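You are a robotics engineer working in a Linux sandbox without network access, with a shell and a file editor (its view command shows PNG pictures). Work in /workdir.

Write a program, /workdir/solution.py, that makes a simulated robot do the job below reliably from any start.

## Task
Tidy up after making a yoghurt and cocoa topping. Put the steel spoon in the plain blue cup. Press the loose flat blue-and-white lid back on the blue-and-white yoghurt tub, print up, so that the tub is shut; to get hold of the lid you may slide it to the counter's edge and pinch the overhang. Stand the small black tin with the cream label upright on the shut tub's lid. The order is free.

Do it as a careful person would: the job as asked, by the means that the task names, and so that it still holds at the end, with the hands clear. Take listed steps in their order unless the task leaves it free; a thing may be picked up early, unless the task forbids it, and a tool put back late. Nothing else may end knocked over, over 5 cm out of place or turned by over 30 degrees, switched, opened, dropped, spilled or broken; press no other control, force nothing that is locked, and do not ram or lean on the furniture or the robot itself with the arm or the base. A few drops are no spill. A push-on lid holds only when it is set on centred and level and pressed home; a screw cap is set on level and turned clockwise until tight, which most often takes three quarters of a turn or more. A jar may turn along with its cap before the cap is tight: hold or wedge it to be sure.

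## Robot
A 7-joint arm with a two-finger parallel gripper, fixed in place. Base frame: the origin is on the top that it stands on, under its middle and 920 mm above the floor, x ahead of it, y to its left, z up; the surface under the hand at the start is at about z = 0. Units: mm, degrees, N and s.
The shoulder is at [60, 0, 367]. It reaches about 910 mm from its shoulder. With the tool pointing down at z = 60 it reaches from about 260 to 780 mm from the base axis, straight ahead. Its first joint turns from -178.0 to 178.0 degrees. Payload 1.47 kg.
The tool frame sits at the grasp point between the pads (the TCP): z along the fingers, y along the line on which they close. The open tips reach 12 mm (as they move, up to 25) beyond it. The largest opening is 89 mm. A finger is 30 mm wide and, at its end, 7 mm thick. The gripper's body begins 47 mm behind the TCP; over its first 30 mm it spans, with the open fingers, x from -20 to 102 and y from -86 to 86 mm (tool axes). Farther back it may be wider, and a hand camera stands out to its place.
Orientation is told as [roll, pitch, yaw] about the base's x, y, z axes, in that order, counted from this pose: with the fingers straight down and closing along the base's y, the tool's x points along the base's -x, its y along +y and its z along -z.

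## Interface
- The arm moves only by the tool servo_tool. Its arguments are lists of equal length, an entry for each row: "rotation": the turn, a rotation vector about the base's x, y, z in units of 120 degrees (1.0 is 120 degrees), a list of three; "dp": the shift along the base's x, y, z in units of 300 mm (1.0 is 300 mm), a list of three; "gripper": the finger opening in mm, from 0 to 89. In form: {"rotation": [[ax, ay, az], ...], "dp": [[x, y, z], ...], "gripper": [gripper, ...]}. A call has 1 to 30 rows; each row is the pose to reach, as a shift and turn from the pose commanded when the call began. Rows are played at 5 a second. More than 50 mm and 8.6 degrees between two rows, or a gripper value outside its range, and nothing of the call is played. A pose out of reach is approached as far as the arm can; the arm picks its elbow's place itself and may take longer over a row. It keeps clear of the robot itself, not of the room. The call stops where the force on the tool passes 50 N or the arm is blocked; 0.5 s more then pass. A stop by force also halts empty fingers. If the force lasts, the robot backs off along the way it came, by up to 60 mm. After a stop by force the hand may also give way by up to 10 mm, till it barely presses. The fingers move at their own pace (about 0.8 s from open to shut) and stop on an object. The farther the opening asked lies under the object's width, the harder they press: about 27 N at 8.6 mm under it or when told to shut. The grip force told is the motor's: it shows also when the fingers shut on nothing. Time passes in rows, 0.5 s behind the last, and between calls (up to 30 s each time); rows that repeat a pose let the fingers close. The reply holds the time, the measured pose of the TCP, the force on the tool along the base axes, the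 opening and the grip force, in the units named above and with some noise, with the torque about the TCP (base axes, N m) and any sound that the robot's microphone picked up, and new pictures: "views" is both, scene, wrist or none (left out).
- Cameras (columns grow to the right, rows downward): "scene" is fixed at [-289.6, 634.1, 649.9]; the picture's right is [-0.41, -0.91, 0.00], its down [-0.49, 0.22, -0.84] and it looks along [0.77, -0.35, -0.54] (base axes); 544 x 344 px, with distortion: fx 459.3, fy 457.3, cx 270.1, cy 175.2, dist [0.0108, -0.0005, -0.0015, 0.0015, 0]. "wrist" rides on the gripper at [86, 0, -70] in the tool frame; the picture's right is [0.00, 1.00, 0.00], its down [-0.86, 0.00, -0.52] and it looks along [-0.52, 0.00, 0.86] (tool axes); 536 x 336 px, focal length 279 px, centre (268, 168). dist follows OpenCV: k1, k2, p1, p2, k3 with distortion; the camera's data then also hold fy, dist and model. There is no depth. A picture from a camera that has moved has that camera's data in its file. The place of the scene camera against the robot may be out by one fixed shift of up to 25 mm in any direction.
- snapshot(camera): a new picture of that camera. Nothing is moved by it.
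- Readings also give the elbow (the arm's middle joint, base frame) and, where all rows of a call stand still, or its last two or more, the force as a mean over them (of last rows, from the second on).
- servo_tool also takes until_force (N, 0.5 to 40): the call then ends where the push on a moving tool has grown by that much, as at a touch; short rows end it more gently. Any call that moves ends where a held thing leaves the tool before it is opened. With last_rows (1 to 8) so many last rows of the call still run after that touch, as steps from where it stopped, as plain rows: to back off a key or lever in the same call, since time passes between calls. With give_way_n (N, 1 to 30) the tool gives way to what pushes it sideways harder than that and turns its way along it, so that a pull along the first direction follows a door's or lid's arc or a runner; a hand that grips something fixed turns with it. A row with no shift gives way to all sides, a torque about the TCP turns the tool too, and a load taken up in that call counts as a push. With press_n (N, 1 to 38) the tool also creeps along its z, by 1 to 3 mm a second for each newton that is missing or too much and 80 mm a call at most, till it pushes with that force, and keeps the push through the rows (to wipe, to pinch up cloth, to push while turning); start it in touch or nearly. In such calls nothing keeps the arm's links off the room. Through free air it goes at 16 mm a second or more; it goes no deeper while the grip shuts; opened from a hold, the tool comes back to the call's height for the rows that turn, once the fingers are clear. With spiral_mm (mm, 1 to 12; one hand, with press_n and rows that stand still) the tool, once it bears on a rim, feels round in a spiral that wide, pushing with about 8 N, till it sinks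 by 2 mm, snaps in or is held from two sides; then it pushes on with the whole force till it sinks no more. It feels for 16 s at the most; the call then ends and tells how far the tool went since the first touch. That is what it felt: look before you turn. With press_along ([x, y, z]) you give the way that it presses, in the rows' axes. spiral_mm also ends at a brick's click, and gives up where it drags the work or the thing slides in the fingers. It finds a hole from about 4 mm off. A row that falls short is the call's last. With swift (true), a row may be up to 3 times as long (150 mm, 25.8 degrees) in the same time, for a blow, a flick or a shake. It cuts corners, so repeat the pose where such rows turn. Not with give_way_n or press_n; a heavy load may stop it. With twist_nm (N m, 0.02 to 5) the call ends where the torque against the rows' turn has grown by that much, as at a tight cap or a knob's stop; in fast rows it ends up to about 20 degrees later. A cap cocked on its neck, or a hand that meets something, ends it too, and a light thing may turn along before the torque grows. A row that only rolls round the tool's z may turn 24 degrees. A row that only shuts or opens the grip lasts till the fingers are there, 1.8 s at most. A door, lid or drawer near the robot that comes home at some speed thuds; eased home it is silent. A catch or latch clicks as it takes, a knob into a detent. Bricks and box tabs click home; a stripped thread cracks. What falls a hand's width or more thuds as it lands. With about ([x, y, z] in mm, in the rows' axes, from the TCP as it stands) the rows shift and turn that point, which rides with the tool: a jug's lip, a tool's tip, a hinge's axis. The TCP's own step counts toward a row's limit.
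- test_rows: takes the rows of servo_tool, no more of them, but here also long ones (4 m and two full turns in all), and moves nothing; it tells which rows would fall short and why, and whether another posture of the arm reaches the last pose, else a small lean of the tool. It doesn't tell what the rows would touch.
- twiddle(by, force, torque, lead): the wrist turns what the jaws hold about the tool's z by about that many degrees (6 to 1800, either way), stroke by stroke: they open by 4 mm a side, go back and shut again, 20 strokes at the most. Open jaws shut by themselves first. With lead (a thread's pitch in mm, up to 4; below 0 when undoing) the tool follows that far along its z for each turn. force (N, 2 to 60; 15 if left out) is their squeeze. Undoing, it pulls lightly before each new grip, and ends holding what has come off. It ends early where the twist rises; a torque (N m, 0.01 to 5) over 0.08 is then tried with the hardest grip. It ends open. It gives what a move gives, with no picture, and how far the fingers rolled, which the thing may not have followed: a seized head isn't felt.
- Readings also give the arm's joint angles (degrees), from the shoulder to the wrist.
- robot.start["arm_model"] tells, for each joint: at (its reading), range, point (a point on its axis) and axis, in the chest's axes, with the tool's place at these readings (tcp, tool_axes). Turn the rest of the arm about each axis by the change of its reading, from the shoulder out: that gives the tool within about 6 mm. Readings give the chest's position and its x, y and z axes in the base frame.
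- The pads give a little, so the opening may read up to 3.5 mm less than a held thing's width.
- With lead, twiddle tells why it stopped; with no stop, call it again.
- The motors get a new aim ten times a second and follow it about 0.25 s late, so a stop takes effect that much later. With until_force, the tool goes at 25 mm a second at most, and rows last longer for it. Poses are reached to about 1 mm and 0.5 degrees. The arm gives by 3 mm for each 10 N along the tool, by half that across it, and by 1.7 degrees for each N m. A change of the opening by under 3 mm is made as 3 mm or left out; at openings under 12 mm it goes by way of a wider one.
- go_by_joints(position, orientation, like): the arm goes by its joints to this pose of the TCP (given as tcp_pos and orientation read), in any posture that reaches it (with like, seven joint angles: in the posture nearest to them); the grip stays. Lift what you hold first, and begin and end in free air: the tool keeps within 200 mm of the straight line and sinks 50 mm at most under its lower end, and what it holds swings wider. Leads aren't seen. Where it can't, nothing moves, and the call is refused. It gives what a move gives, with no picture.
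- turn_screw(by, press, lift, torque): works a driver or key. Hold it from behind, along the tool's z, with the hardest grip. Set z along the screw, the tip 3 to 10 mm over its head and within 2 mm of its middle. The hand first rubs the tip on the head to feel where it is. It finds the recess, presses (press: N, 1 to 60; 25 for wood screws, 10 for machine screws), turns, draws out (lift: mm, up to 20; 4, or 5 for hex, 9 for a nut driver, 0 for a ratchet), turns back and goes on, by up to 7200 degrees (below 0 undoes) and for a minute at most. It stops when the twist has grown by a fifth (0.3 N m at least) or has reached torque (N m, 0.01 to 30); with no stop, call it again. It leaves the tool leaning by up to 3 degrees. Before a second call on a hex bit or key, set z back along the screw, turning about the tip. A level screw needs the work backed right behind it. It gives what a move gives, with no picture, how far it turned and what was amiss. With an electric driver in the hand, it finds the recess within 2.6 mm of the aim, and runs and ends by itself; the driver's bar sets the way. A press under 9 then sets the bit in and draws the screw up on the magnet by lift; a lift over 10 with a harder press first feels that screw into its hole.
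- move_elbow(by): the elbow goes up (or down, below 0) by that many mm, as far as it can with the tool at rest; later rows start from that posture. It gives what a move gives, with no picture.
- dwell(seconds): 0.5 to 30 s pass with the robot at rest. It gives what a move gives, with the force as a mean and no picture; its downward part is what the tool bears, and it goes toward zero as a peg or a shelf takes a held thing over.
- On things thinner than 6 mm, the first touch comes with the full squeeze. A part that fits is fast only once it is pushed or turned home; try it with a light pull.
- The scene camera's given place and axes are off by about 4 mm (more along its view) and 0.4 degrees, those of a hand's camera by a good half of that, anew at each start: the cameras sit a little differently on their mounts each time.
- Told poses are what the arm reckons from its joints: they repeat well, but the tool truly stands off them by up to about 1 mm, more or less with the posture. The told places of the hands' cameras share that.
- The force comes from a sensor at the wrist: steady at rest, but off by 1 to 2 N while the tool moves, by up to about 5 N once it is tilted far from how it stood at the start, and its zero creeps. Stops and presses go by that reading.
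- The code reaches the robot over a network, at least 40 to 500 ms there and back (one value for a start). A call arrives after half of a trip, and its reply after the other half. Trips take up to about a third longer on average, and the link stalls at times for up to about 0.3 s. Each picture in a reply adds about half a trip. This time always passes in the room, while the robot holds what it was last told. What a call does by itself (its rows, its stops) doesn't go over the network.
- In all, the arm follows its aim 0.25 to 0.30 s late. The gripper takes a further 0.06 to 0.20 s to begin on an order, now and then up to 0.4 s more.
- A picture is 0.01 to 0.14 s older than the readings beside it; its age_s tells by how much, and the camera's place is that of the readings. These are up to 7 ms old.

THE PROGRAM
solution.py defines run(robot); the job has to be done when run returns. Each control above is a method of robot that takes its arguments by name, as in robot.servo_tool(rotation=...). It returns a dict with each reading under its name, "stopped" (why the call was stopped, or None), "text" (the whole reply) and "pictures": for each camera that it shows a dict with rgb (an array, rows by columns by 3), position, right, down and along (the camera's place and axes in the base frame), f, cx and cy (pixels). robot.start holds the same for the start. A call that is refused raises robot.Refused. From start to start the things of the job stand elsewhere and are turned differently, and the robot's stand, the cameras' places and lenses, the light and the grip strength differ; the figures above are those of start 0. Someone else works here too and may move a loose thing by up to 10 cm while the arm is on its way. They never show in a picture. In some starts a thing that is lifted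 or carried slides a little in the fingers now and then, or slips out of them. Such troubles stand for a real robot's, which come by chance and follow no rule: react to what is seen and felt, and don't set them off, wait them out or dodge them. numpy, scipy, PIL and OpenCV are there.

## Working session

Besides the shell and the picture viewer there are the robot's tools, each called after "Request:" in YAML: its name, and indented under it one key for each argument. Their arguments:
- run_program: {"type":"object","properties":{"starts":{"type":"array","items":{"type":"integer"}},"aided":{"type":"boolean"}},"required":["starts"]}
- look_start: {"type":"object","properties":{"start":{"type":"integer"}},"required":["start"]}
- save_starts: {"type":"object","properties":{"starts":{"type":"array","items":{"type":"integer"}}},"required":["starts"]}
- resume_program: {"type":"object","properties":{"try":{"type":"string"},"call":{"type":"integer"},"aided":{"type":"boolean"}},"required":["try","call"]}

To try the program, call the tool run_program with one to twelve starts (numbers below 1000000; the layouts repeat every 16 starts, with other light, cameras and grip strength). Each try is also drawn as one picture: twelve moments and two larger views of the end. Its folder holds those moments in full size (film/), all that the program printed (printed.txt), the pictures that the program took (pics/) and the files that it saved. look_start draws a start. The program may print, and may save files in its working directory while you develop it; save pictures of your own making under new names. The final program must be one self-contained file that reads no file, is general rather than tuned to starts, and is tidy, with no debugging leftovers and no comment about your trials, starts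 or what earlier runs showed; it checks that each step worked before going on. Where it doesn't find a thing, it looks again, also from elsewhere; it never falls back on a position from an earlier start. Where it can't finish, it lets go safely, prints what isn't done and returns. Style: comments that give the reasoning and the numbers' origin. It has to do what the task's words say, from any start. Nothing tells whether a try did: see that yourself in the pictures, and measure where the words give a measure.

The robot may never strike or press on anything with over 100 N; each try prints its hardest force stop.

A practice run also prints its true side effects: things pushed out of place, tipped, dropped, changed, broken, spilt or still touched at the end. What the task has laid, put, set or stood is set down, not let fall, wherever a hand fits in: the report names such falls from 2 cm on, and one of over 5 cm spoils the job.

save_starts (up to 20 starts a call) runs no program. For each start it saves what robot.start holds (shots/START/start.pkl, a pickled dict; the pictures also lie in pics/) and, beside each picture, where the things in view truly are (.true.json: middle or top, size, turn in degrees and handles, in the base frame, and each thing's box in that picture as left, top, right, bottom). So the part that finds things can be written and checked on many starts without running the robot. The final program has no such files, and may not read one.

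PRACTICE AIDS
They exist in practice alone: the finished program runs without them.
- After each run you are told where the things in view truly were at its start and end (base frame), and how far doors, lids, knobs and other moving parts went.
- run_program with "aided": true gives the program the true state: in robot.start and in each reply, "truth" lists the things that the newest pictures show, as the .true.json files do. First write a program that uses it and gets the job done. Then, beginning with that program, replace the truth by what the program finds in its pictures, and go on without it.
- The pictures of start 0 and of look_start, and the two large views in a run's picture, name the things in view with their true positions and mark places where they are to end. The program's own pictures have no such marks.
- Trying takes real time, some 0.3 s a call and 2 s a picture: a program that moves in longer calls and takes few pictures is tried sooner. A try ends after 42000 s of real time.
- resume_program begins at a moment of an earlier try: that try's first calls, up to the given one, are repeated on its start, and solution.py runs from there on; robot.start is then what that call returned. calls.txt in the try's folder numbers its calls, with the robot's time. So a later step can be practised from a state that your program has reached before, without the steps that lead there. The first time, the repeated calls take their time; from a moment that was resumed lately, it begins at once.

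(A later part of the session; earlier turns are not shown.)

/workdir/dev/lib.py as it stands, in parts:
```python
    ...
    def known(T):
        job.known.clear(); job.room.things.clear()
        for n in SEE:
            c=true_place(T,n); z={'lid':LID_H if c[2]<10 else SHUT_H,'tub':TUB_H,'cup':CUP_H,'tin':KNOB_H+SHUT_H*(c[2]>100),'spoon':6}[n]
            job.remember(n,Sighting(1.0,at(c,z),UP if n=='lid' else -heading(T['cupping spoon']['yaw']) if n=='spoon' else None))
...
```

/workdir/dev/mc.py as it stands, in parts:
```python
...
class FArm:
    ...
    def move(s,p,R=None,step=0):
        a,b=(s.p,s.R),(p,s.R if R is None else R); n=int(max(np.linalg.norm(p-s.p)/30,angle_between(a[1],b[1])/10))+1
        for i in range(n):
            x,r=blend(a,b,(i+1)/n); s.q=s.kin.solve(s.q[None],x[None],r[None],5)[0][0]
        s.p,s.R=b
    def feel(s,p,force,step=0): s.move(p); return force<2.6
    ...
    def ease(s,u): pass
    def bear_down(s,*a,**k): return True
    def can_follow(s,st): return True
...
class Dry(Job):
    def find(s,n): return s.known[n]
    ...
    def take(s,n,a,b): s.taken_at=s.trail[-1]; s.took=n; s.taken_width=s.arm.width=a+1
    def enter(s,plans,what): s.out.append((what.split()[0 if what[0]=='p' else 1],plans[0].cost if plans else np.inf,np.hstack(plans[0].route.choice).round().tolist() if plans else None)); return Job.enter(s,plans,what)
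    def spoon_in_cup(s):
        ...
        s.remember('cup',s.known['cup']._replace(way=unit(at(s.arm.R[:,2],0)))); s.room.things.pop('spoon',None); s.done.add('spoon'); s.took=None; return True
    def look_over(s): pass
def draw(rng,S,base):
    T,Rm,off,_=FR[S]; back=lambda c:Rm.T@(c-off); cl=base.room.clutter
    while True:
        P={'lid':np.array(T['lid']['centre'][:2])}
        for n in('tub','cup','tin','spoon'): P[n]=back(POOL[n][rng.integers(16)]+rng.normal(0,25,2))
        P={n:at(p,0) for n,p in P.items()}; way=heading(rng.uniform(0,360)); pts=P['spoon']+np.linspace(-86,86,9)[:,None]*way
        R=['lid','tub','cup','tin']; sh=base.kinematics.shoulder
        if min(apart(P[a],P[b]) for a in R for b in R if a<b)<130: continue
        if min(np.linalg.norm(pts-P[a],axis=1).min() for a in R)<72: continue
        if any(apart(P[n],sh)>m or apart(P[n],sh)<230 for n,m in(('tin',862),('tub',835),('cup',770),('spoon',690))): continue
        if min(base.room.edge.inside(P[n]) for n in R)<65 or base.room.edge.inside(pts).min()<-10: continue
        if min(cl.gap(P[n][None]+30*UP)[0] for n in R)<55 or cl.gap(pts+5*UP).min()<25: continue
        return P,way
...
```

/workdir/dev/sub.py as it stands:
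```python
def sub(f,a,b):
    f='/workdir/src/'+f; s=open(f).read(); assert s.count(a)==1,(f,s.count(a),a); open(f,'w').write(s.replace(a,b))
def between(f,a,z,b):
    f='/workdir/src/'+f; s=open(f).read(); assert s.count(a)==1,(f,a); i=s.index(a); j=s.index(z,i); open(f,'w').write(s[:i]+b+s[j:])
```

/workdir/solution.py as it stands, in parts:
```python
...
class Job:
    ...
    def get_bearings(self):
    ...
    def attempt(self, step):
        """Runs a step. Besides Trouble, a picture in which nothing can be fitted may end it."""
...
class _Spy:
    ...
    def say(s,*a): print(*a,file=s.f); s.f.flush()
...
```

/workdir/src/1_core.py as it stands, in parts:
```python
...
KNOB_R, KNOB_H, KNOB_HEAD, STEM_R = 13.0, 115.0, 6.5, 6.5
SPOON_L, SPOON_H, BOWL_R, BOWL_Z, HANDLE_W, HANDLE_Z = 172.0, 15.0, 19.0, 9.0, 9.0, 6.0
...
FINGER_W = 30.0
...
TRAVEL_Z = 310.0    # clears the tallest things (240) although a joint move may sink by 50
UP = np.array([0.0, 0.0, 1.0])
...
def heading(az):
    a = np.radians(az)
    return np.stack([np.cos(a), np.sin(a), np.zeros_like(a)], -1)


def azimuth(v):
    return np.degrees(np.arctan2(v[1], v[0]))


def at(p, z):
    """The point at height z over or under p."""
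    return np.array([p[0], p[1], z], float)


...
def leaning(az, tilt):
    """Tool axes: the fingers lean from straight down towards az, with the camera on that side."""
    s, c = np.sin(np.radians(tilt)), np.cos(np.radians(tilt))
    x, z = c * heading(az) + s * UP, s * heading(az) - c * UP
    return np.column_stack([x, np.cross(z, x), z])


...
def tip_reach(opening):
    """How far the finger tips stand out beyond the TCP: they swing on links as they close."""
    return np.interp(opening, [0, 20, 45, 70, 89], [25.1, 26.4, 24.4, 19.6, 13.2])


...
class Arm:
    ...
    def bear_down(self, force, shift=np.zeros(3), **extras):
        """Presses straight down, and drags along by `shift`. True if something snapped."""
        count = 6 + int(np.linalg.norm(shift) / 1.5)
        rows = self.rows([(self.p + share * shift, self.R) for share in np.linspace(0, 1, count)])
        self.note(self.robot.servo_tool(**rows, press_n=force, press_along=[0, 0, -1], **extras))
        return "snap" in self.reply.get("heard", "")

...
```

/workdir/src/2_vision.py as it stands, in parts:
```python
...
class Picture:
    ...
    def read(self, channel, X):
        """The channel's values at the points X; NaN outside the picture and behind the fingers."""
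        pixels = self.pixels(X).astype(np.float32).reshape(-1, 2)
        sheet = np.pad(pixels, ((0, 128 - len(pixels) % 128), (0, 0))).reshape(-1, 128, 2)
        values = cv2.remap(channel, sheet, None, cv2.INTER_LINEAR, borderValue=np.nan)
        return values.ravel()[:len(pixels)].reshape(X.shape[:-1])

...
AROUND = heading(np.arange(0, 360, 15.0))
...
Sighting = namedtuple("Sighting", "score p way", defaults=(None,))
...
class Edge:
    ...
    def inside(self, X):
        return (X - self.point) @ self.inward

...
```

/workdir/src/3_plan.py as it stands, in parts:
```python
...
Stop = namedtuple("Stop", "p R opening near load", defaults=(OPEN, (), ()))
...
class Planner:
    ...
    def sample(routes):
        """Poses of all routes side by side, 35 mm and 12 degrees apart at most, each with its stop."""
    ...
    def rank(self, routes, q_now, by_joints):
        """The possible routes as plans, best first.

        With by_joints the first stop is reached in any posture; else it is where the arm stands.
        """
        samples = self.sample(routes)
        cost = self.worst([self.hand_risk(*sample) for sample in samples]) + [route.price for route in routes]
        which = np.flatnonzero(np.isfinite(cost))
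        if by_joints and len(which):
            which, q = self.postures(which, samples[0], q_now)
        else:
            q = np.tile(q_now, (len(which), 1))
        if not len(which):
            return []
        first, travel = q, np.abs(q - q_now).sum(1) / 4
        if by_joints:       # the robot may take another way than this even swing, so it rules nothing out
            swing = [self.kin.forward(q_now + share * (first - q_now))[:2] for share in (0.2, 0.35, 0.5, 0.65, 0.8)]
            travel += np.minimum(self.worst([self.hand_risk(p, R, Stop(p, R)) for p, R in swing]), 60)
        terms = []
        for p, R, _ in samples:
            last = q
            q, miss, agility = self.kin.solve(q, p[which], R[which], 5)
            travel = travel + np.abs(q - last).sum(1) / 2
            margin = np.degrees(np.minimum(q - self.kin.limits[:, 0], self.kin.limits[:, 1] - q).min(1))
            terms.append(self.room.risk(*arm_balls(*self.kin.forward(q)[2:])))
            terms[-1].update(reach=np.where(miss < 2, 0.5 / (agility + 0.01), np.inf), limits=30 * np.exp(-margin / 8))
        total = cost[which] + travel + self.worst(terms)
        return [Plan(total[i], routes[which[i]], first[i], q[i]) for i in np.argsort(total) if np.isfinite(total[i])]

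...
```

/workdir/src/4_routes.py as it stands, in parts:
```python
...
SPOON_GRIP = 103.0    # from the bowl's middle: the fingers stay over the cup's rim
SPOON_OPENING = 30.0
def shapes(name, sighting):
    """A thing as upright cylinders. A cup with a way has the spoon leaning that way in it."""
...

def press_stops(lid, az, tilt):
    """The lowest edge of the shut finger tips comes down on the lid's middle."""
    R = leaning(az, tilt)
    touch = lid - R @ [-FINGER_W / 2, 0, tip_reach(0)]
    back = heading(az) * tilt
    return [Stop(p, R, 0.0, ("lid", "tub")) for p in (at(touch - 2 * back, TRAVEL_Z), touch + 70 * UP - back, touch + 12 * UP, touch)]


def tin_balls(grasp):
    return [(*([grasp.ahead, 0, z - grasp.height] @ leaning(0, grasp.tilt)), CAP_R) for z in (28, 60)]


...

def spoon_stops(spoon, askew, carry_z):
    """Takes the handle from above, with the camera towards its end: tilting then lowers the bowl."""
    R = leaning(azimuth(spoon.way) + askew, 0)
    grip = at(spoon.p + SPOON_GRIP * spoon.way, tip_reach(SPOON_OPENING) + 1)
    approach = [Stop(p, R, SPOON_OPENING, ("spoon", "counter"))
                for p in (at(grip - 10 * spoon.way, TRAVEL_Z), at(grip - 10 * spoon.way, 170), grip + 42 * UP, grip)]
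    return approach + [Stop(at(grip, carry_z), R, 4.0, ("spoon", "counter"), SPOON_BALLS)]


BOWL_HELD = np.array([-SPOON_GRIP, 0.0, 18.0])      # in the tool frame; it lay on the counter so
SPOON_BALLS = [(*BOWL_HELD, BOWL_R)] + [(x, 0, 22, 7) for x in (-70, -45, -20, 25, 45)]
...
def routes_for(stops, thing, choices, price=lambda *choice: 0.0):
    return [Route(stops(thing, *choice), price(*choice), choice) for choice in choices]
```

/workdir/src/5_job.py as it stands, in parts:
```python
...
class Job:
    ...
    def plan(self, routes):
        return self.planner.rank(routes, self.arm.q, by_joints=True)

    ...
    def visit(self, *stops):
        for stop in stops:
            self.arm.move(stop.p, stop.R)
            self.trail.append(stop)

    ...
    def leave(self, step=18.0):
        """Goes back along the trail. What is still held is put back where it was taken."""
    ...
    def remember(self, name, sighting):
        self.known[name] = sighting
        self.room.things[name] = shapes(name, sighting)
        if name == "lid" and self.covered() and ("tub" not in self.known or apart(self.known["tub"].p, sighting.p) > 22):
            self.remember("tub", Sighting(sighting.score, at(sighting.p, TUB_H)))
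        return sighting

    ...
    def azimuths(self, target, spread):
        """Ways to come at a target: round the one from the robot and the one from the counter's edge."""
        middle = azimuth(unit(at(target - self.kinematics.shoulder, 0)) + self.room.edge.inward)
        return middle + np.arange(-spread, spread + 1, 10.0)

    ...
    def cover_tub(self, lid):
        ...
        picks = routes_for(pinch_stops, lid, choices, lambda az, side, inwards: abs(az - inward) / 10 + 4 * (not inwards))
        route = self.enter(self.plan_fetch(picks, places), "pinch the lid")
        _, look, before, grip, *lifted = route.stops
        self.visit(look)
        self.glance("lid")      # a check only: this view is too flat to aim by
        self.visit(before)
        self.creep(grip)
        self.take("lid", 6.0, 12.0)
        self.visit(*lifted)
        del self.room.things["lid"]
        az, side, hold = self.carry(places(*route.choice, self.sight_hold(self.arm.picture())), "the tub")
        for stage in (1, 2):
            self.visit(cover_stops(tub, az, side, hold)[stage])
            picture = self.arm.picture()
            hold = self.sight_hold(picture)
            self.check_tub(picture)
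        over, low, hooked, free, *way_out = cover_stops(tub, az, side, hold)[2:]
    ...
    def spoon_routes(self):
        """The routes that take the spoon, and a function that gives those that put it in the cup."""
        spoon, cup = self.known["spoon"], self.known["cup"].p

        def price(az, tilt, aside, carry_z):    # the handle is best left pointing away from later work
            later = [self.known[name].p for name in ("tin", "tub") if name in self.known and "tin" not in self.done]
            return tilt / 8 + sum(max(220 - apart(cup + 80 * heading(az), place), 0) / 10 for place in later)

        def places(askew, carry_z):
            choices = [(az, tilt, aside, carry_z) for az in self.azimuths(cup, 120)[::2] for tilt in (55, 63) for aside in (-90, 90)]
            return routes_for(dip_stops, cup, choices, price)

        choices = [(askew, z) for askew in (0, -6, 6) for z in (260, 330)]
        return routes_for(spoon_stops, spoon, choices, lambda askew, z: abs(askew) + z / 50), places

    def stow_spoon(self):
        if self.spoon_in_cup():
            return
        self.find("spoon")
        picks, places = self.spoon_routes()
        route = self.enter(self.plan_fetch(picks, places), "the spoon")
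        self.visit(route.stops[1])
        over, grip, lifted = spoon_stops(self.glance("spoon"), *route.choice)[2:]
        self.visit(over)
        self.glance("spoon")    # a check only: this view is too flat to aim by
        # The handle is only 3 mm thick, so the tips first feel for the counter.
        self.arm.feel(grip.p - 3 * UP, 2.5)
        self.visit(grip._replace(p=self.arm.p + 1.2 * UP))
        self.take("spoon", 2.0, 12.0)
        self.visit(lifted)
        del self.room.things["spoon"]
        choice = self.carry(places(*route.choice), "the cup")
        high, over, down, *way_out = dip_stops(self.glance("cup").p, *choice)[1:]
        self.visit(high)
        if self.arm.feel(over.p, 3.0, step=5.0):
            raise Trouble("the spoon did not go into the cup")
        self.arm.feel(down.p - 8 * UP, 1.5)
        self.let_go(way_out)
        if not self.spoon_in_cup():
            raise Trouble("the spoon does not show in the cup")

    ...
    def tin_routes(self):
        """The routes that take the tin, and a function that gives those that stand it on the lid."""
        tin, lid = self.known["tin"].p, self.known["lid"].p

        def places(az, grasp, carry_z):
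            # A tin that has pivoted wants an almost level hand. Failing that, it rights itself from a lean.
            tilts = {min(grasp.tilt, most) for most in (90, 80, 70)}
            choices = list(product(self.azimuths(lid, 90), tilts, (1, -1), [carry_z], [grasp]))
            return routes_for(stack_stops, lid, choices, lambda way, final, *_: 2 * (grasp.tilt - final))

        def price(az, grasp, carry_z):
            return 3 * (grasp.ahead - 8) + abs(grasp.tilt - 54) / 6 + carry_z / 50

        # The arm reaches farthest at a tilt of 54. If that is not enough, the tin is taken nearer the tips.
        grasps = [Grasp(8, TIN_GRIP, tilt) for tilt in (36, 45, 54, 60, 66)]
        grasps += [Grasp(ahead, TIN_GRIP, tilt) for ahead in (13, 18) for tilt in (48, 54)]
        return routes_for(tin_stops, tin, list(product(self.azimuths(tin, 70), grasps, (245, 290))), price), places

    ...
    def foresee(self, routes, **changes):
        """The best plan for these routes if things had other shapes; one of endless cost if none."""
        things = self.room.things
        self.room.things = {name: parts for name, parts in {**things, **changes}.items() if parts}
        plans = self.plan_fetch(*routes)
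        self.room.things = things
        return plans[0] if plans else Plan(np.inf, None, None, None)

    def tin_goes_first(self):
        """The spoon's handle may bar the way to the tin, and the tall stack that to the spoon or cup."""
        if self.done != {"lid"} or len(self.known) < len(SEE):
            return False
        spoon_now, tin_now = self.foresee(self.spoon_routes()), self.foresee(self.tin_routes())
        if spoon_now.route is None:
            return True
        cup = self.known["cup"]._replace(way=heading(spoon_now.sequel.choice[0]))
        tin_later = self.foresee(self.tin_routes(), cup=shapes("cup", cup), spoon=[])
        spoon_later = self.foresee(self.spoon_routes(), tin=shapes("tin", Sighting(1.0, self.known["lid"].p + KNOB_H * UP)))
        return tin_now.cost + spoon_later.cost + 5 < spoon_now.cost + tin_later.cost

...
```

```bash
cd /workdir && python - <<'E'
exec(open('dev/sub.py').read())
between('4_routes.py','def press_stops','def tin_balls','''def press_stops(point, az, tilt, near=("lid", "tub")):
    """The lowest edge of the shut finger tips comes down on the point."""
    R = leaning(az, tilt)
    touch = point - R @ [-FINGER_W / 2, 0, tip_reach(0)]
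    back = heading(az) * tilt
    return [Stop(p, R, 0.0, near) for p in (at(touch - 2 * back, TRAVEL_Z), touch + 70 * UP - back, touch + 12 * UP, touch)]


''')
between('4_routes.py','def spoon_stops','BOWL_HELD =','''def slide_stops(spoon, az, tilt, shift):
    """The shut finger tips bear on the middle of the spoon and draw it along the counter."""
    middle = spoon.p + (SPOON_L / 2 - BOWL_R) * spoon.way + 2 * UP
    before, after = (press_stops(p, az, tilt, ("spoon", "counter")) for p in (middle, middle + shift))
    touch = before[-1]
    load = [(*((c - touch.p) @ touch.R), radius) for c, radius, _ in shapes("spoon", spoon)]
    return before + [after[-1]._replace(load=load)] + after[-2::-1]


def spoon_stops(spoon, askew, turn, carry_z):
    """Takes the handle from above, with the camera towards its end: tilting then lowers the bowl.

    A turn after the lift sends the hand the long way round, where the wrist's range bars the short one.
    """
    R, turned = (leaning(azimuth(spoon.way) + askew + more, 0) for more in (0, turn))
    grip = at(spoon.p + SPOON_GRIP * spoon.way, tip_reach(SPOON_OPENING) + 1)
    approach = [Stop(p, R, SPOON_OPENING, ("spoon", "counter"))
                for p in (at(grip - 10 * spoon.way, TRAVEL_Z), at(grip - 10 * spoon.way, 170), grip + 42 * UP, grip)]
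    return approach + [Stop(at(grip, carry_z), axes, 4.0, ("spoon", "counter"), SPOON_BALLS) for axes in (R, turned)]


''')
sub('5_job.py','def places(askew, carry_z):','def places(askew, turn, carry_z):')
sub('5_job.py','''        choices = [(askew, z) for askew in (0, -6, 6) for z in (260, 330)]
        return routes_for(spoon_stops, spoon, choices, lambda askew, z: abs(askew) + z / 50), places
''','''        choices = product((0, -6, 6), (0, -120, 120), (260, 330))
        return routes_for(spoon_stops, spoon, choices, lambda askew, turn, z: abs(askew) + abs(turn) / 60 + z / 50), places

    def slide_spoon(self, spoon):
        """Slides the spoon away from whatever leaves the hand no room to take it."""
        routes = []
        for length, way in product((40, 80), AROUND[::3]):
            moved = spoon._replace(p=spoon.p + length * way)
            pick = self.plan(routes_for(spoon_stops, moved, [(0, 0, TRAVEL_Z)]))
            if pick and all(self.room.edge.inside(c) > radius for c, radius, _ in shapes("spoon", moved)):
                choices = product(range(0, 360, 30), (10, 25, 40), [length * way])
                routes += routes_for(slide_stops, spoon, choices, lambda az, tilt, _: pick[0].cost + tilt / 10 + length / 20)
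        route = self.enter(self.plan(routes), "slide the spoon")
        _, high, over, touch, _, *way_out = route.stops
        self.visit(high, over)
        self.arm.feel(touch.p - 6 * UP, 2.0)
        self.arm.bear_down(3, route.choice[2])
        self.remember("spoon", spoon._replace(p=spoon.p + route.choice[2]))
        self.trail = way_out[::-1]
        self.leave()
''')
sub('5_job.py','''        self.find("spoon")
        picks, places = self.spoon_routes()
''','''        spoon = self.find("spoon")
        if not self.plan(self.spoon_routes()[0]):
            self.slide_spoon(spoon)
            self.find("spoon")
        picks, places = self.spoon_routes()
''')
sub('5_job.py','over, grip, lifted = spoon_stops(','over, grip, *lifted = spoon_stops(')
sub('5_job.py','self.visit(lifted)','self.visit(*lifted)')
between('5_job.py','        spoon_now, tin_now =','    def look_over','''        stacked = shapes("tin", Sighting(1.0, self.known["lid"].p + KNOB_H * UP))
        spoon_now, spoon_later = self.foresee(self.spoon_routes()), self.foresee(self.spoon_routes(), tin=stacked)
        if spoon_now.route is None:
            return spoon_later.route is not None
        filled = shapes("cup", self.known["cup"]._replace(way=heading(spoon_now.sequel.choice[0])))
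        tin_now, tin_later = self.foresee(self.tin_routes()), self.foresee(self.tin_routes(), cup=filled, spoon=[])
        return tin_now.cost + spoon_later.cost + 5 < spoon_now.cost + tin_later.cost

''')
sub('5_job.py','list(product(self.azimuths(tin, 70), grasps, (245, 290)))','product(self.azimuths(tin, 70), grasps, (245, 290))')
sub('5_job.py','choices = list(product(self.azimuths(lid, 90), tilts, (1, -1), [carry_z], [grasp]))','choices = product(self.azimuths(lid, 90), tilts, (1, -1), [carry_z], [grasp])')
sub('3_plan.py','''        samples = self.sample(routes)
''','''        if not routes:
            return []
        samples = self.sample(routes)
''')
sub('1_core.py','count = 6 + int(np.linalg.norm(shift) / 1.5)','count = min(6 + int(np.linalg.norm(shift) / 1.5), 30)')
s=open('dev/mc.py').read().replace("what.split()[0 if what[0]=='p' else 1]","what.split()[0 if what[0]!='t' else 1]")
s=s.replace("def bear_down(s,*a,**k): return True","def bear_down(s,f,shift=0,**k): s.move(s.p+shift); return True").replace(".min() for a in R)<72",".min() for a in R)<62")
open('dev/mc.py','w').write(s)
E
cp dev/mc.py /tmp/mc72.py; sed -i 's/for a in R)<62/for a in R)<72/' /tmp/mc72.py
export OMP_NUM_THREADS=1 OPENBLAS_NUM_THREADS=1; (timeout 560 python /tmp/mc72.py "[18,20,86,3,121]" > /tmp/mc0.txt 2>&1 &) ; timeout 560 python /tmp/mc72.py "[75,123,13,45,23]" > /tmp/mc1.txt 2>&1; sleep 15; cat /tmp/mc0.txt /tmp/mc1.txt
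```

```text
CASE 18 ok push:10 pinch:16 press:6 spoon:57 tin:31
CASE 20 ok push:10 pinch:16 press:6 slide:20 spoon:41 tin:32
CASE 86 ok push:17 pinch:14 press:4 slide:14 spoon:44 tin:39
CASE 3 ok push:16 pinch:14 press:4 slide:16 spoon:41 tin:51
CASE 121 ok push:8 pinch:14 press:5 slide:19 spoon:44 tin:44
CASE 75 ok push:11 pinch:18 press:7 slide:22 spoon:44 tin:41
CASE 123 ok push:8 pinch:18 press:7 slide:16 spoon:37 tin:44
CASE 13 ok push:5 pinch:14 press:6 spoon:80 tin:28
CASE 45 ok push:18 pinch:14 press:4 spoon:71 tin:27
CASE 23 ok push:7 pinch:15 press:5 spoon:44 tin:30
```

```bash
cd /workdir && cat build.sh && cat > dev/exp9.py <<'E'

def _run0(robot):
    job=Job(robot); job.get_bearings()
    cup=job.find('cup').p
    for _ in range(4):
        spoon=job.find('spoon')
        if not job.plan(job.spoon_routes()[0]): break
        grip=spoon.p+SPOON_GRIP*spoon.way; n=np.cross(UP,spoon.way); n*=np.sign(n@(cup-grip))
        shift=at(cup-82*n-grip,0); shift*=min(1,80/np.linalg.norm(shift))
        route=job.enter(job.plan(routes_for(slide_stops,spoon,product(range(0,360,30),(10,25,40),[shift]),lambda a,t,s:t/10)),'hem')
        robot.say('    shift',shift.round(1))
        _,high,over,touch,_,*way_out=route.stops
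        job.visit(high,over); job.arm.feel(touch.p-6*UP,2.0); job.arm.bear_down(3,shift)
        job.remember('spoon',spoon._replace(p=spoon.p+shift)); job.trail=way_out[::-1]; job.leave()
    for _ in range(3):
        if 'spoon' not in job.done: job.attempt(job.stow_spoon)
    print(job.done)
E
./build.sh dev && cat dev/exp9.py >> solution.py
```

```text
#!/bin/bash
cd /workdir; cat src/[1-9]*.py > solution.py; [ "$1" = dev ] && cat dev/trace.py >> solution.py; python -m py_compile solution.py && wc -l solution.py
1753 solution.py
```

Request:
run_program:
  starts: [3,6,14]
  aided: true

```text
start 3: the program ran to its end; ended at 228 s after 97 calls; force stops 0; side effects: none; picture: runs/070_start3/film.png
truly, at the start (base frame, mm): cupping spoon middle [511.0, 55.0, 7.0], turned -117.0 degrees; bean cup middle [595.0, -63.0, 43.0], turned -137.0 degrees; dairy tub middle [820.0, 217.0, 55.0], turned 178.0 degrees; cocoa tin middle [890.0, -137.0, 43.0], turned -85.0 degrees; lid middle [629.0, 162.0, 5.0], turned -135.0 degrees
truly, at the end (base frame, mm): cupping spoon middle [586.0, -95.0, 73.0], turned 74.0 degrees; bean cup middle [595.0, -63.0, 43.0], turned -137.0 degrees; dairy tub middle [820.0, 217.0, 55.0], turned 178.0 degrees; cocoa tin middle [890.0, -137.0, 43.0], turned -85.0 degrees; lid middle [629.0, 162.0, 5.0], turned -135.0 degrees; kettle lid middle [522.0, -349.0, 215.0], turned to -0.0 degrees (shut 0.0, open 82.0); cocoa tin lid middle [890.0, -137.0, 100.0], turned -85.0 degrees; coffee box middle [763.0, -298.0, 85.0], turned -143.0 degrees; kettle middle [509.0, -374.0, 114.0], turned -115.0 degrees; kettle base middle [523.0, -346.0, 12.0], turned -115.0 degrees
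truly, parts that move: kettle lid turns from 0 (shut) to 82 (open) degrees: -0 at the start, -0 to -0 on the way, -0 at the end; kettle switch turns from 0 (shut) to 14 (open) degrees: -0 at the start, -0 to -0 on the way, -0 at the end; shop grinder run switch turns from 8 (shut) to -8 (open) degrees: 8 at the start, 8 to 8 on the way, 8 at the end
{'spoon'}

start 6: the program crashed; ended at 93 s after 40 calls; force stops 0; side effects: none; picture: runs/070_start6/film.png
truly, at the start (base frame, mm): cupping spoon middle [318.0, 356.0, 7.0], turned 86.0 degrees; bean cup middle [455.0, 466.0, 43.0], turned -175.0 degrees; dairy tub middle [430.0, 741.0, 55.0], turned 41.0 degrees; cocoa tin middle [580.0, 424.0, 43.0], turned 10.0 degrees; lid middle [330.0, 533.0, 5.0], turned -90.0 degrees
truly, at the end (base frame, mm): cupping spoon middle [318.0, 356.0, 7.0], turned 86.0 degrees; bean cup middle [455.0, 466.0, 43.0], turned -175.0 degrees; dairy tub middle [430.0, 741.0, 55.0], turned 41.0 degrees; cocoa tin middle [580.0, 424.0, 43.0], turned 10.0 degrees; lid middle [330.0, 533.0, 5.0], turned -90.0 degrees; cocoa tin lid middle [580.0, 424.0, 100.0], turned 10.0 degrees
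truly, parts that move: kettle lid turns from 0 (shut) to 82 (open) degrees: -0 at the start, -0 to -0 on the way, -0 at the end; kettle switch turns from 0 (shut) to 14 (open) degrees: -0 at the start, -0 to -0 on the way, -0 at the end; shop grinder run switch turns from 8 (shut) to -8 (open) degrees: 8 at the start, 8 to 8 on the way, 8 at the end
Traceback (most recent call last):
  File "solution.py", line 1751, in run
    _run0(spy)
    ~~~~~^^^^^
  File "solution.py", line 1763, in _run0
    route=job.enter(job.plan(routes_for(slide_stops,spoon,product(range(0,360,30),(10,25,40),[shift]),lambda a,t,s:t/10)),'hem')
  File "solution.py", line 1732, in _ent
    return _ent0(s,plans,what)
  File "solution.py", line 1127, in enter
    raise Trouble(f"there is no clear way to {what}")
<run_path>.Trouble: there is no clear way to hem

start 14: the program ran to its end; ended at 233 s after 107 calls; force stops 0; side effects: none; picture: runs/070_start14/film.png
truly, at the start (base frame, mm): cupping spoon middle [611.0, 34.0, 7.0], turned 55.0 degrees; bean cup middle [776.0, 46.0, 43.0], turned 51.0 degrees; dairy tub middle [837.0, 262.0, 55.0], turned 136.0 degrees; cocoa tin middle [728.0, -163.0, 43.0], turned -25.0 degrees; lid middle [696.0, 229.0, 5.0], turned -135.0 degrees
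truly, at the end (base frame, mm): cupping spoon middle [800.0, 24.0, 74.0], turned 139.0 degrees; bean cup middle [776.0, 46.0, 43.0], turned 51.0 degrees; dairy tub middle [837.0, 262.0, 55.0], turned 136.0 degrees; cocoa tin middle [728.0, -163.0, 43.0], turned -25.0 degrees; lid middle [696.0, 229.0, 5.0], turned -135.0 degrees; cocoa tin lid middle [728.0, -163.0, 100.0], turned -25.0 degrees; coffee box middle [830.0, -230.0, 85.0], turned -143.0 degrees; recipe block middle [1047.0, -14.0, 95.0], turned -135.0 degrees; kettle lid middle [590.0, -281.0, 215.0], turned to -0.0 degrees (shut 0.0, open 82.0)
truly, parts that move: kettle lid turns from 0 (shut) to 82 (open) degrees: -0 at the start, -0 to -0 on the way, -0 at the end; kettle switch turns from 0 (shut) to 14 (open) degrees: -0 at the start, -0 to -0 on the way, -0 at the end
{'spoon'}
```

```bash
cd /workdir; for r in 070_start3 070_start14; do echo == $r; awk '/plans hem/{f=1} f' runs/$r/trace.txt | grep "plans\|shift\|feel\|bear_down\|seen spoon\|RECOVER" | sed -e 's/ q \[[^]]*\]//; s/cam \[.*//' | cut -c1-250; done
```

```text
== 070_start3
    plans hem [(10.9, [0.0, 10.0, -5.0, -80.0, 0.0]), (10.9, [330.0, 10.0, -5.0, -80.0, 0.0]), (11.7, [300.0, 10.0, -5.0, -80.0, 0.0]), (11.8, [300.0, 10.0, -5.0, -80.0, 0.0])] [-14. -12.  11. 135.   4.  47.  -6.] 
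    shift [ -4.9 -79.8   0. ]
48 feel t 104.6 [522.6, 55.7, 38.6] F [-0.2, 0.2, 0.2] w 0.0 stopped in row 7: the force on the tool changed by as much a  
49 bear_down t 111.3 [517.1, -23.9, 38.1] F [0.0, 1.0, 2.9] w 0.0    [cupping spoon [505 -23   7] tilt 1 yaw -120.0]
    seen spoon [476.5 -83.1   6. ] 1.00 err [ 5.  -2.1]
    seen spoon [471.4 -80.3   6. ] 1.00 err [-0.1  0.8]
    seen spoon [469.4 -79.1   6. ] 0.82 err [-2.1  1.9]
    seen spoon [471.9 -79.9   6. ] 1.00 err [0.4 1.1]
    plans slide the spoon [(17.5, [0.0, 10.0, 0.0, 40.0, 0.0]), (18.0, [330.0, 10.0, 0.0, 40.0, 0.0]), (18.8, [0.0, 10.0, -28.0, 28.0, 0.0]), (18.8, [120.0, 10.0, 0.0, 40.0, 0.0])] [  8. -12.  -6. 136.  -2.  46.   4.] 
65 feel<slide_spoon<stow_spoon t 152.3 [515.1, -21.4, 38.6] F [0.5, 0.5, 0.4] w 0.0 stopped in row 7: the force on the tool changed by as much a   [cupping spoon [504 -23   7] tilt 0 yaw -120.0]
66 bear_down<slide_spoon<stow_spoon t 159.0 [516.2, 18.5, 38.0] F [-0.2, -1.0, 3.1] w 0.0    [cupping spoon [502  12   7] tilt 1 yaw -117.0]
    seen spoon [471.9 -39.9   6. ] 1.00 err [0.4 7.8]
    seen spoon [472.9 -45.8   6. ] 1.00 err [1.3 1.9]
    plans the spoon [(41.1, [0, 0, 260]), (41.8, [0, -120, 260]), (42.3, [0, 0, 330]), (43.4, [0, -120, 330])] [  5.   3.   0. 125.  -0.  52. -57.] 
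    seen spoon [472.4 -45.4   6. ] 1.00 err [0.8 2.3]
    seen spoon [471.6 -46.6   6. ] 1.00 err [0.1 1.1]
80 feel<stow_spoon t 191.1 [519.2, 46.3, 25.1] F [-0.2, 0.2, 0.4] w 30.4 stopped in row 23: the force on the tool changed by as much   
90 feel<stow_spoon t 213.7 [583.5, -100.6, 146.7] F [0.5, -0.3, -1.5] w 4.0    [cupping spoon [585 -95 105] tilt 54 yaw 74.0]
91 feel<stow_spoon t 218.0 [584.4, -100.5, 115.5] F [-0.1, -0.1, 0.0] w 4.0 stopped in row 17: the force on the tool changed by as much    [cupping spoon [586 -95  73] tilt 54 yaw 74.0]
== 070_start14
    plans hem [(8.7, [0.0, 10.0, 65.0, 47.0, 0.0]), (9.0, [330.0, 10.0, 65.0, 47.0, 0.0]), (10.2, [300.0, 10.0, 65.0, 47.0, 0.0]), (10.4, [300.0, 25.0, 65.0, 47.0, 0.0])] [ 9. 20. -1. 96. -1. 54.  9.] 
    shift [64.7 47.1  0. ]
46 feel t 95.0 [619.3, 33.2, 29.3] F [-0.4, -0.1, -0.1] w 0.0   
47 bear_down t 101.6 [683.6, 80.3, 26.4] F [-1.6, -1.7, 3.4] w 0.0    [cupping spoon [696  54   7] tilt 1 yaw 70.0]
    seen spoon [712.6 135.1   6. ] 0.99 err [-6.3 18.2]
    seen spoon [718.8 116.    6. ] 0.99 err [-0.  -0.3]
    plans hem [(43.0, [300.0, 40.0, 13.0, 52.0, 0.0]), (43.0, [300.0, 40.0, 13.0, 52.0, 0.0]), (45.7, [330.0, 40.0, 13.0, 52.0, 0.0]), (46.4, [0.0, 25.0, 13.0, 52.0, 0.0])] [ 29.  32.  -0.  83. -43.  70. 106.] 
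    shift [12.5 52.3  0. ]
59 feel t 126.0 [694.1, 56.3, 40.3] F [-0.3, -0.3, -0.5] w 0.0 stopped in row 7: the force on the tool changed by as much a  
60 bear_down t 132.6 [708.0, 108.7, 39.8] F [-0.9, -1.9, 3.6] w 0.0    [cupping spoon [710 104   7] tilt 0 yaw 72.0]
    seen spoon [731.3 168.3   6. ] 0.99 err [0.6 0.6]
    seen spoon [729.9 167.4   6. ] 1.00 err [-1.  -0.5]
    seen spoon [727.  165.8   6. ] 0.66 err [-3.9 -2.2]
    seen spoon [730.2 166.2   6. ] 1.00 err [-0.8 -1.8]
    plans slide the spoon [(25.8, [300.0, 25.0, -57.0, -57.0, 0.0]), (25.9, [330.0, 10.0, -57.0, -57.0, 0.0]), (26.0, [330.0, 10.0, -57.0, -57.0, 0.0]), (26.1, [300.0, 40.0, -57.0, -57.0, 0.0])] [ 19.  17.  -2. 102. -28.  58.  91.] 
76 feel<slide_spoon<stow_spoon t 169.6 [709.5, 100.5, 40.2] F [-0.3, -0.3, -0.2] w 0.0 stopped in row 7: the force on the tool changed by as much a  
77 bear_down<slide_spoon<stow_spoon t 176.1 [654.2, 45.3, 38.8] F [0.4, 1.0, 2.4] w 0.0    [cupping spoon [659  61   7] tilt 1 yaw 68.0]
    seen spoon [673.6 109.6   6. ] 1.00 err [-10.5 -13.5]
    seen spoon [682.  120.1   6. ] 1.00 err [-1.2  0.4]
    plans the spoon [(39.9, [0, 0, 260]), (40.2, [0, 0, 260]), (41.1, [0, 0, 330]), (41.8, [0, 0, 330])] [  3.  25.  -0.  95.   0.  60. 115.] 
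    seen spoon [681.6 120.2   6. ] 0.89 err [-1.5  0.5]
    seen spoon [680.9 119.4   6. ] 0.98 err [-2.3 -0.3]
91 feel<stow_spoon t 202.4 [642.2, 25.6, 25.3] F [-0.3, -0.3, 0.3] w 30.5 stopped in row 23: the force on the tool changed by as much   
100 feel<stow_spoon t 219.6 [804.9, 20.0, 147.0] F [-1.1, 0.0, -1.7] w 4.1    [cupping spoon [801  23 107] tilt 55 yaw 140.0]
101 feel<stow_spoon t 224.1 [804.8, 20.0, 114.3] F [-1.3, 0.3, -0.9] w 4.1 stopped in row 17: the force on the tool changed by as much    [cupping spoon [801  23  74] tilt 55 yaw 140.0] [bean cup [776  46  43] tilt 1 yaw 51.0]
```

```bash
cd /workdir && ./build.sh dev && wc -l src/*.py solution.py && cat build.sh && ls runs | tail -5
```

```text
1753 solution.py
   259 src/1_core.py
   525 src/2_vision.py
   156 src/3_plan.py
   154 src/4_routes.py
   597 src/5_job.py
  1753 solution.py
  3444 total
#!/bin/bash
cd /workdir; cat src/[1-9]*.py > solution.py; [ "$1" = dev ] && cat dev/trace.py >> solution.py; python -m py_compile solution.py && wc -l solution.py
068_start79
069_start72
070_start14
070_start3
070_start6
```

```bash
cd /workdir && cat src/1_core.py
```

```text
"""Shut the yoghurt tub, stand the cocoa tin on it and put the spoon in the blue cup.

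Things are found by fitting their shapes to pictures of the wrist camera. Every step looks, picks
one of many routes by reach and clearance, looks again from close by, acts and checks the result.
Lengths are in mm, angles in degrees and forces in N, in the base frame unless said otherwise.
"""
import warnings
from collections import namedtuple
from itertools import product

import cv2
import numpy as np
from scipy import ndimage
from scipy.optimize import least_squares
from scipy.spatial.transform import Rotation

warnings.simplefilter("ignore", RuntimeWarning)     # NaN stands for "not in view" throughout

# Sizes of the things, as measured on them.
LID_R, LID_H, SKIRT_R, LABEL_R, LABEL_SUNK = 49.0, 9.5, 47.4, 33.3, 2.2
TUB_R, TUB_H, SHUT_H = 45.0, 109.0, 113.0
CUP_R, CUP_INNER_R, CUP_H, CUP_FLOOR = 46.0, 43.5, 85.0, 8.0
TIN_R, CAP_R, CAP_H = 35.0, 37.0, 88.0
KNOB_R, KNOB_H, KNOB_HEAD, STEM_R = 13.0, 115.0, 6.5, 6.5
SPOON_L, SPOON_H, BOWL_R, BOWL_Z, HANDLE_W, HANDLE_Z = 172.0, 15.0, 19.0, 9.0, 9.0, 6.0
COUNTER_DEPTH = 590.0      # from its edge to the wall

OPEN = 89.0
FINGER_W = 30.0
CAMERA_AT = np.array([86.0, 0.0, -70.0])   # in the tool frame, from the robot's description
CAMERA_LEAN = 31.0                         # its view against the fingers: asin(0.52)
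TRAVEL_Z = 310.0    # clears the tallest things (240) although a joint move may sink by 50
UP = np.array([0.0, 0.0, 1.0])


class Trouble(Exception):
    """A step did not go as meant. It may be tried again."""


# ------------------------------------------------------------------------------------ geometry

def unit(v):
    return v / np.linalg.norm(v)


def heading(az):
    a = np.radians(az)
    return np.stack([np.cos(a), np.sin(a), np.zeros_like(a)], -1)


def azimuth(v):
    return np.degrees(np.arctan2(v[1], v[0]))


def at(p, z):
    """The point at height z over or under p."""
    return np.array([p[0], p[1], z], float)


def apart(a, b):
    """Distance as seen from above."""
    return np.hypot(a[0] - b[0], a[1] - b[1])


def leaning(az, tilt):
    """Tool axes: the fingers lean from straight down towards az, with the camera on that side."""
    s, c = np.sin(np.radians(tilt)), np.cos(np.radians(tilt))
    x, z = c * heading(az) + s * UP, s * heading(az) - c * UP
    return np.column_stack([x, np.cross(z, x), z])


def lying(az, side, dip=0.0):
    """Tool axes: one finger over the other, pointing to az; camera to the left (1) or right (-1)."""
    x, z = heading(az + 90 * side), leaning(az, 90 - dip)[:, 2]
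    return np.column_stack([x, np.cross(z, x), z])


def tip_reach(opening):
    """How far the finger tips stand out beyond the TCP: they swing on links as they close."""
    return np.interp(opening, [0, 20, 45, 70, 89], [25.1, 26.4, 24.4, 19.6, 13.2])


def blend(a, b, share):
    """The pose at this share of the way from pose a to pose b. Works on stacks of poses too."""
    turn = Rotation.from_matrix(b[1] @ np.swapaxes(a[1], -1, -2)).as_rotvec()
    return a[0] + share * (b[0] - a[0]), Rotation.from_rotvec(share * turn).as_matrix() @ a[1]


def angle_between(Ra, Rb):
    return np.degrees(Rotation.from_matrix(Rb @ np.swapaxes(Ra, -1, -2)).magnitude())


# ----------------------------------------------------------------------------------------- arm

class Arm:
    """The robot's calls, in terms of poses (position, tool axes) in the base frame."""
    DOWN = np.diag([-1.0, 1.0, -1.0])   # the tool axes at orientation [0, 0, 0]

    def __init__(self, robot):
        self.robot = robot
        self.note(robot.start)
        self.opening = min(self.width, OPEN)
        self.camera_error = np.zeros(6)

    def note(self, reply):
        self.reply = reply
        self.p = np.array(reply["tcp_pos"], float)
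        self.R = Rotation.from_euler("xyz", reply["orientation"], degrees=True).as_matrix() @ self.DOWN
        self.q = np.radians(reply["joint angles"])
        self.width = reply["gripper_width"]
        self.force = np.array(reply["ft_force"], float)

    def rows(self, poses):
        turns = [Rotation.from_matrix(R @ self.R.T).as_rotvec(degrees=True) for _, R in poses]
        return dict(rotation=[(turn / 120).tolist() for turn in turns],
                    dp=[((p - self.p) / 300).tolist() for p, _ in poses],
                    gripper=[float(self.opening)] * len(poses))

    def play(self, poses, **guards):
        """Plays one row for each pose. True if a guard (until_force) ended it at a touch."""
        for first in range(0, len(poses), 30):
            self.note(self.robot.servo_tool(**self.rows(poses[first:first + 30]), **guards))
            why = self.reply["stopped"]
            if why and "until_force" in guards and "force on the tool changed" in why:
                return True
            if why:
                raise Trouble(why)
            if any(key.startswith("out of reach") for key in self.reply):
                raise Trouble("a pose was out of reach")
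        return False

    def move(self, p, R=None, step=18.0):
        """A straight move in rows of `step` mm and 5 degrees on average, eased at both ends.

        Easing makes the middle rows pi/2 times as long, which stays under 50 mm and 8.6 degrees.
        """
        here = self.p, self.R
        goal = p, self.R if R is None else R
        count = int(max(np.linalg.norm(goal[0] - self.p) / step, angle_between(self.R, goal[1]) / 5)) + 1
        shares = (1 - np.cos(np.pi * np.arange(1, count + 1) / count)) / 2
        self.play([blend(here, goal, share) for share in shares])

    def feel(self, p, force, step=2.0):
        """Goes towards p at an even pace till the tool touches something. True if it did."""
        count = int(np.linalg.norm(p - self.p) / step) + 1
        line = np.linspace(self.p, p, count + 1)[1:]
        return self.play([(point, self.R) for point in line], until_force=force)

    def grip(self, opening):
        self.opening = opening
        self.play([(self.p, self.R)] * 2)

    def weigh(self):
        """The force on the tool, as a mean at rest."""
        self.note(self.robot.dwell(seconds=0.6))
        return np.array(self.reply["mean force"], float)

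    def ease(self, unloaded):
        """Gives way, in small steps, to whatever has come to push the tool since it was `unloaded`."""
        for _ in range(7):
            push = self.weigh() - unloaded
            if np.linalg.norm(push) < 0.8:      # the reading wanders by some 0.3 N
                return
            self.move(self.p + 1.3 * unit(push))
        raise Trouble("the hand does not come free")

    def bear_down(self, force, shift=np.zeros(3), **extras):
        """Presses straight down, and drags along by `shift`. True if something snapped."""
        count = min(6 + int(np.linalg.norm(shift) / 1.5), 30)
        rows = self.rows([(self.p + share * shift, self.R) for share in np.linspace(0, 1, count)])
        self.note(self.robot.servo_tool(**rows, press_n=force, press_along=[0, 0, -1], **extras))
        return "snap" in self.reply.get("heard", "")

    def can_follow(self, stops):
        """The robot's own word on whether it reaches these poses one after the other."""
        return "would fall short" not in self.robot.test_rows(**self.rows([(s.p, s.R) for s in stops]))

    def jump(self, p, R, q):
        """Goes by joints to a pose in free air, in the posture q. False if the robot refuses."""
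        orientation = Rotation.from_matrix(R @ self.DOWN).as_euler("xyz", degrees=True)
        try:
            self.note(self.robot.go_by_joints(position=p.tolist(), orientation=orientation.tolist(),
                                              like=np.degrees(q).tolist()))
        except self.robot.Refused:
            return False
        if self.reply["stopped"]:
            raise Trouble(self.reply["stopped"])
        return True

    def picture(self, camera="wrist"):
        """A new picture. In one of the wrist camera the fingers are blanked out."""
        picture = Picture(self.robot.snapshot(camera=camera)["pictures"][camera])
        if camera == "wrist":
            picture.correct(self.camera_error)
            balls = np.array(finger_balls(self.width))
            for finger in (balls[0::2], balls[1::2]):
                hidden = picture.cover(self.p + finger[:, :3] @ self.R.T, finger[:, 3] + 1.5)
                picture.grey[hidden] = picture.blue[hidden] = np.nan
        return picture


class Kinematics:
    """Poses from joint angles and back, for many postures at once, from the robot's arm model."""
    LEVER = 200.0   # mm of position error that weigh as much as a radian

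    def __init__(self, start):
        model = start["arm_model"]
        chest, origin = np.array(start["chest axes"], float).T, np.array(start["chest position"])
        self.zero, self.limits = np.radians(model["at"]), np.radians(model["range"])
        self.points = np.array(model["point"]) @ chest.T + origin
        self.axes = np.array([unit(chest @ axis) for axis in model["axis"]])
        self.tcp = chest @ model["tcp"] + origin
        self.tool = Rotation.from_matrix(chest @ np.array(model["tool_axes"]).T).as_matrix()
        self.cross = np.array([np.cross(np.eye(3), axis) for axis in self.axes])
        self.shoulder = self.points[1]
        # The elbow is kept from going past the angle at which the arm is straight.
        sweep = np.tile(self.zero, (100, 1))
        sweep[:, 3] = np.linspace(*self.limits[3], 100)
        wrists = self.forward(sweep)[2][:, 5]
        self.limits[3, 0] = sweep[np.linalg.norm(wrists - self.shoulder, axis=1).argmax(), 3]

    def forward(self, q):
        """TCP, tool axes, and a point on each joint's axis with that axis."""
        R, shift = np.tile(np.eye(3), (len(q), 1, 1)), np.zeros((len(q), 3))
        points, axes = np.empty((2, len(q), 7, 3))
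        for i, K in enumerate(self.cross):
            points[:, i], axes[:, i] = R @ self.points[i] + shift, R @ self.axes[i]
            turn = (q[:, i] - self.zero[i])[:, None, None]
            R = R @ (np.eye(3) + np.sin(turn) * K + (1 - np.cos(turn)) * (K @ K))
            shift = points[:, i] - R @ self.points[i]
        return R @ self.tcp + shift, R @ self.tool, points, axes

    def solve(self, q, p, R, steps, raise_elbow=0):
        """Damped least squares from q. Gives the angles, the miss in mm and the arm's agility."""
        for step in range(steps):
            tcp, tool, points, axes = self.forward(q)
            twist = np.cross(tool, R, axis=1).sum(2) / 2
            error = np.hstack([(p - tcp) / self.LEVER, twist])
            J = np.concatenate([np.cross(axes, tcp[:, None] - points) / self.LEVER, axes], 2)
            JJ = J.transpose(0, 2, 1) @ J
            wish = np.zeros_like(q)     # the third joint at zero puts the elbow on top
            wish[:, 2] = -0.5 * q[:, 2] * (step < raise_elbow)
            rest = error - (wish[:, None] @ J)[:, 0]
            change = wish + (J @ np.linalg.solve(JJ + 0.003 * np.eye(6), rest[..., None]))[..., 0]
            change /= np.maximum(1, np.abs(change).max(1, keepdims=True) / 0.4)
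            q = np.clip(q + change, *self.limits.T)
        miss = self.LEVER * (np.linalg.norm(error, axis=1) + np.linalg.norm(tool - R, axis=(1, 2)) / 2)
        return q, miss, np.sqrt(np.abs(np.linalg.eigvalsh(JJ)[:, 0]))

    def guesses(self, p):
        """Postures to solve from: elbow up and facing p, with the wrist in its various ways."""
        wrists = np.radians([(j5, j6, j7) for j5, j6 in ((0, 60), (-90, 70), (90, 70), (0, -40))
                             for j7 in (-110, 0, 110)])
        q = np.zeros((len(p), len(wrists), 7))
        q[..., 0] = np.arctan2(p[:, 1] - self.shoulder[1], p[:, 0] - self.shoulder[0])[:, None]
        q[..., 1], q[..., 3], q[..., 4:] = np.radians(25), np.radians(100), wrists
        return q
```

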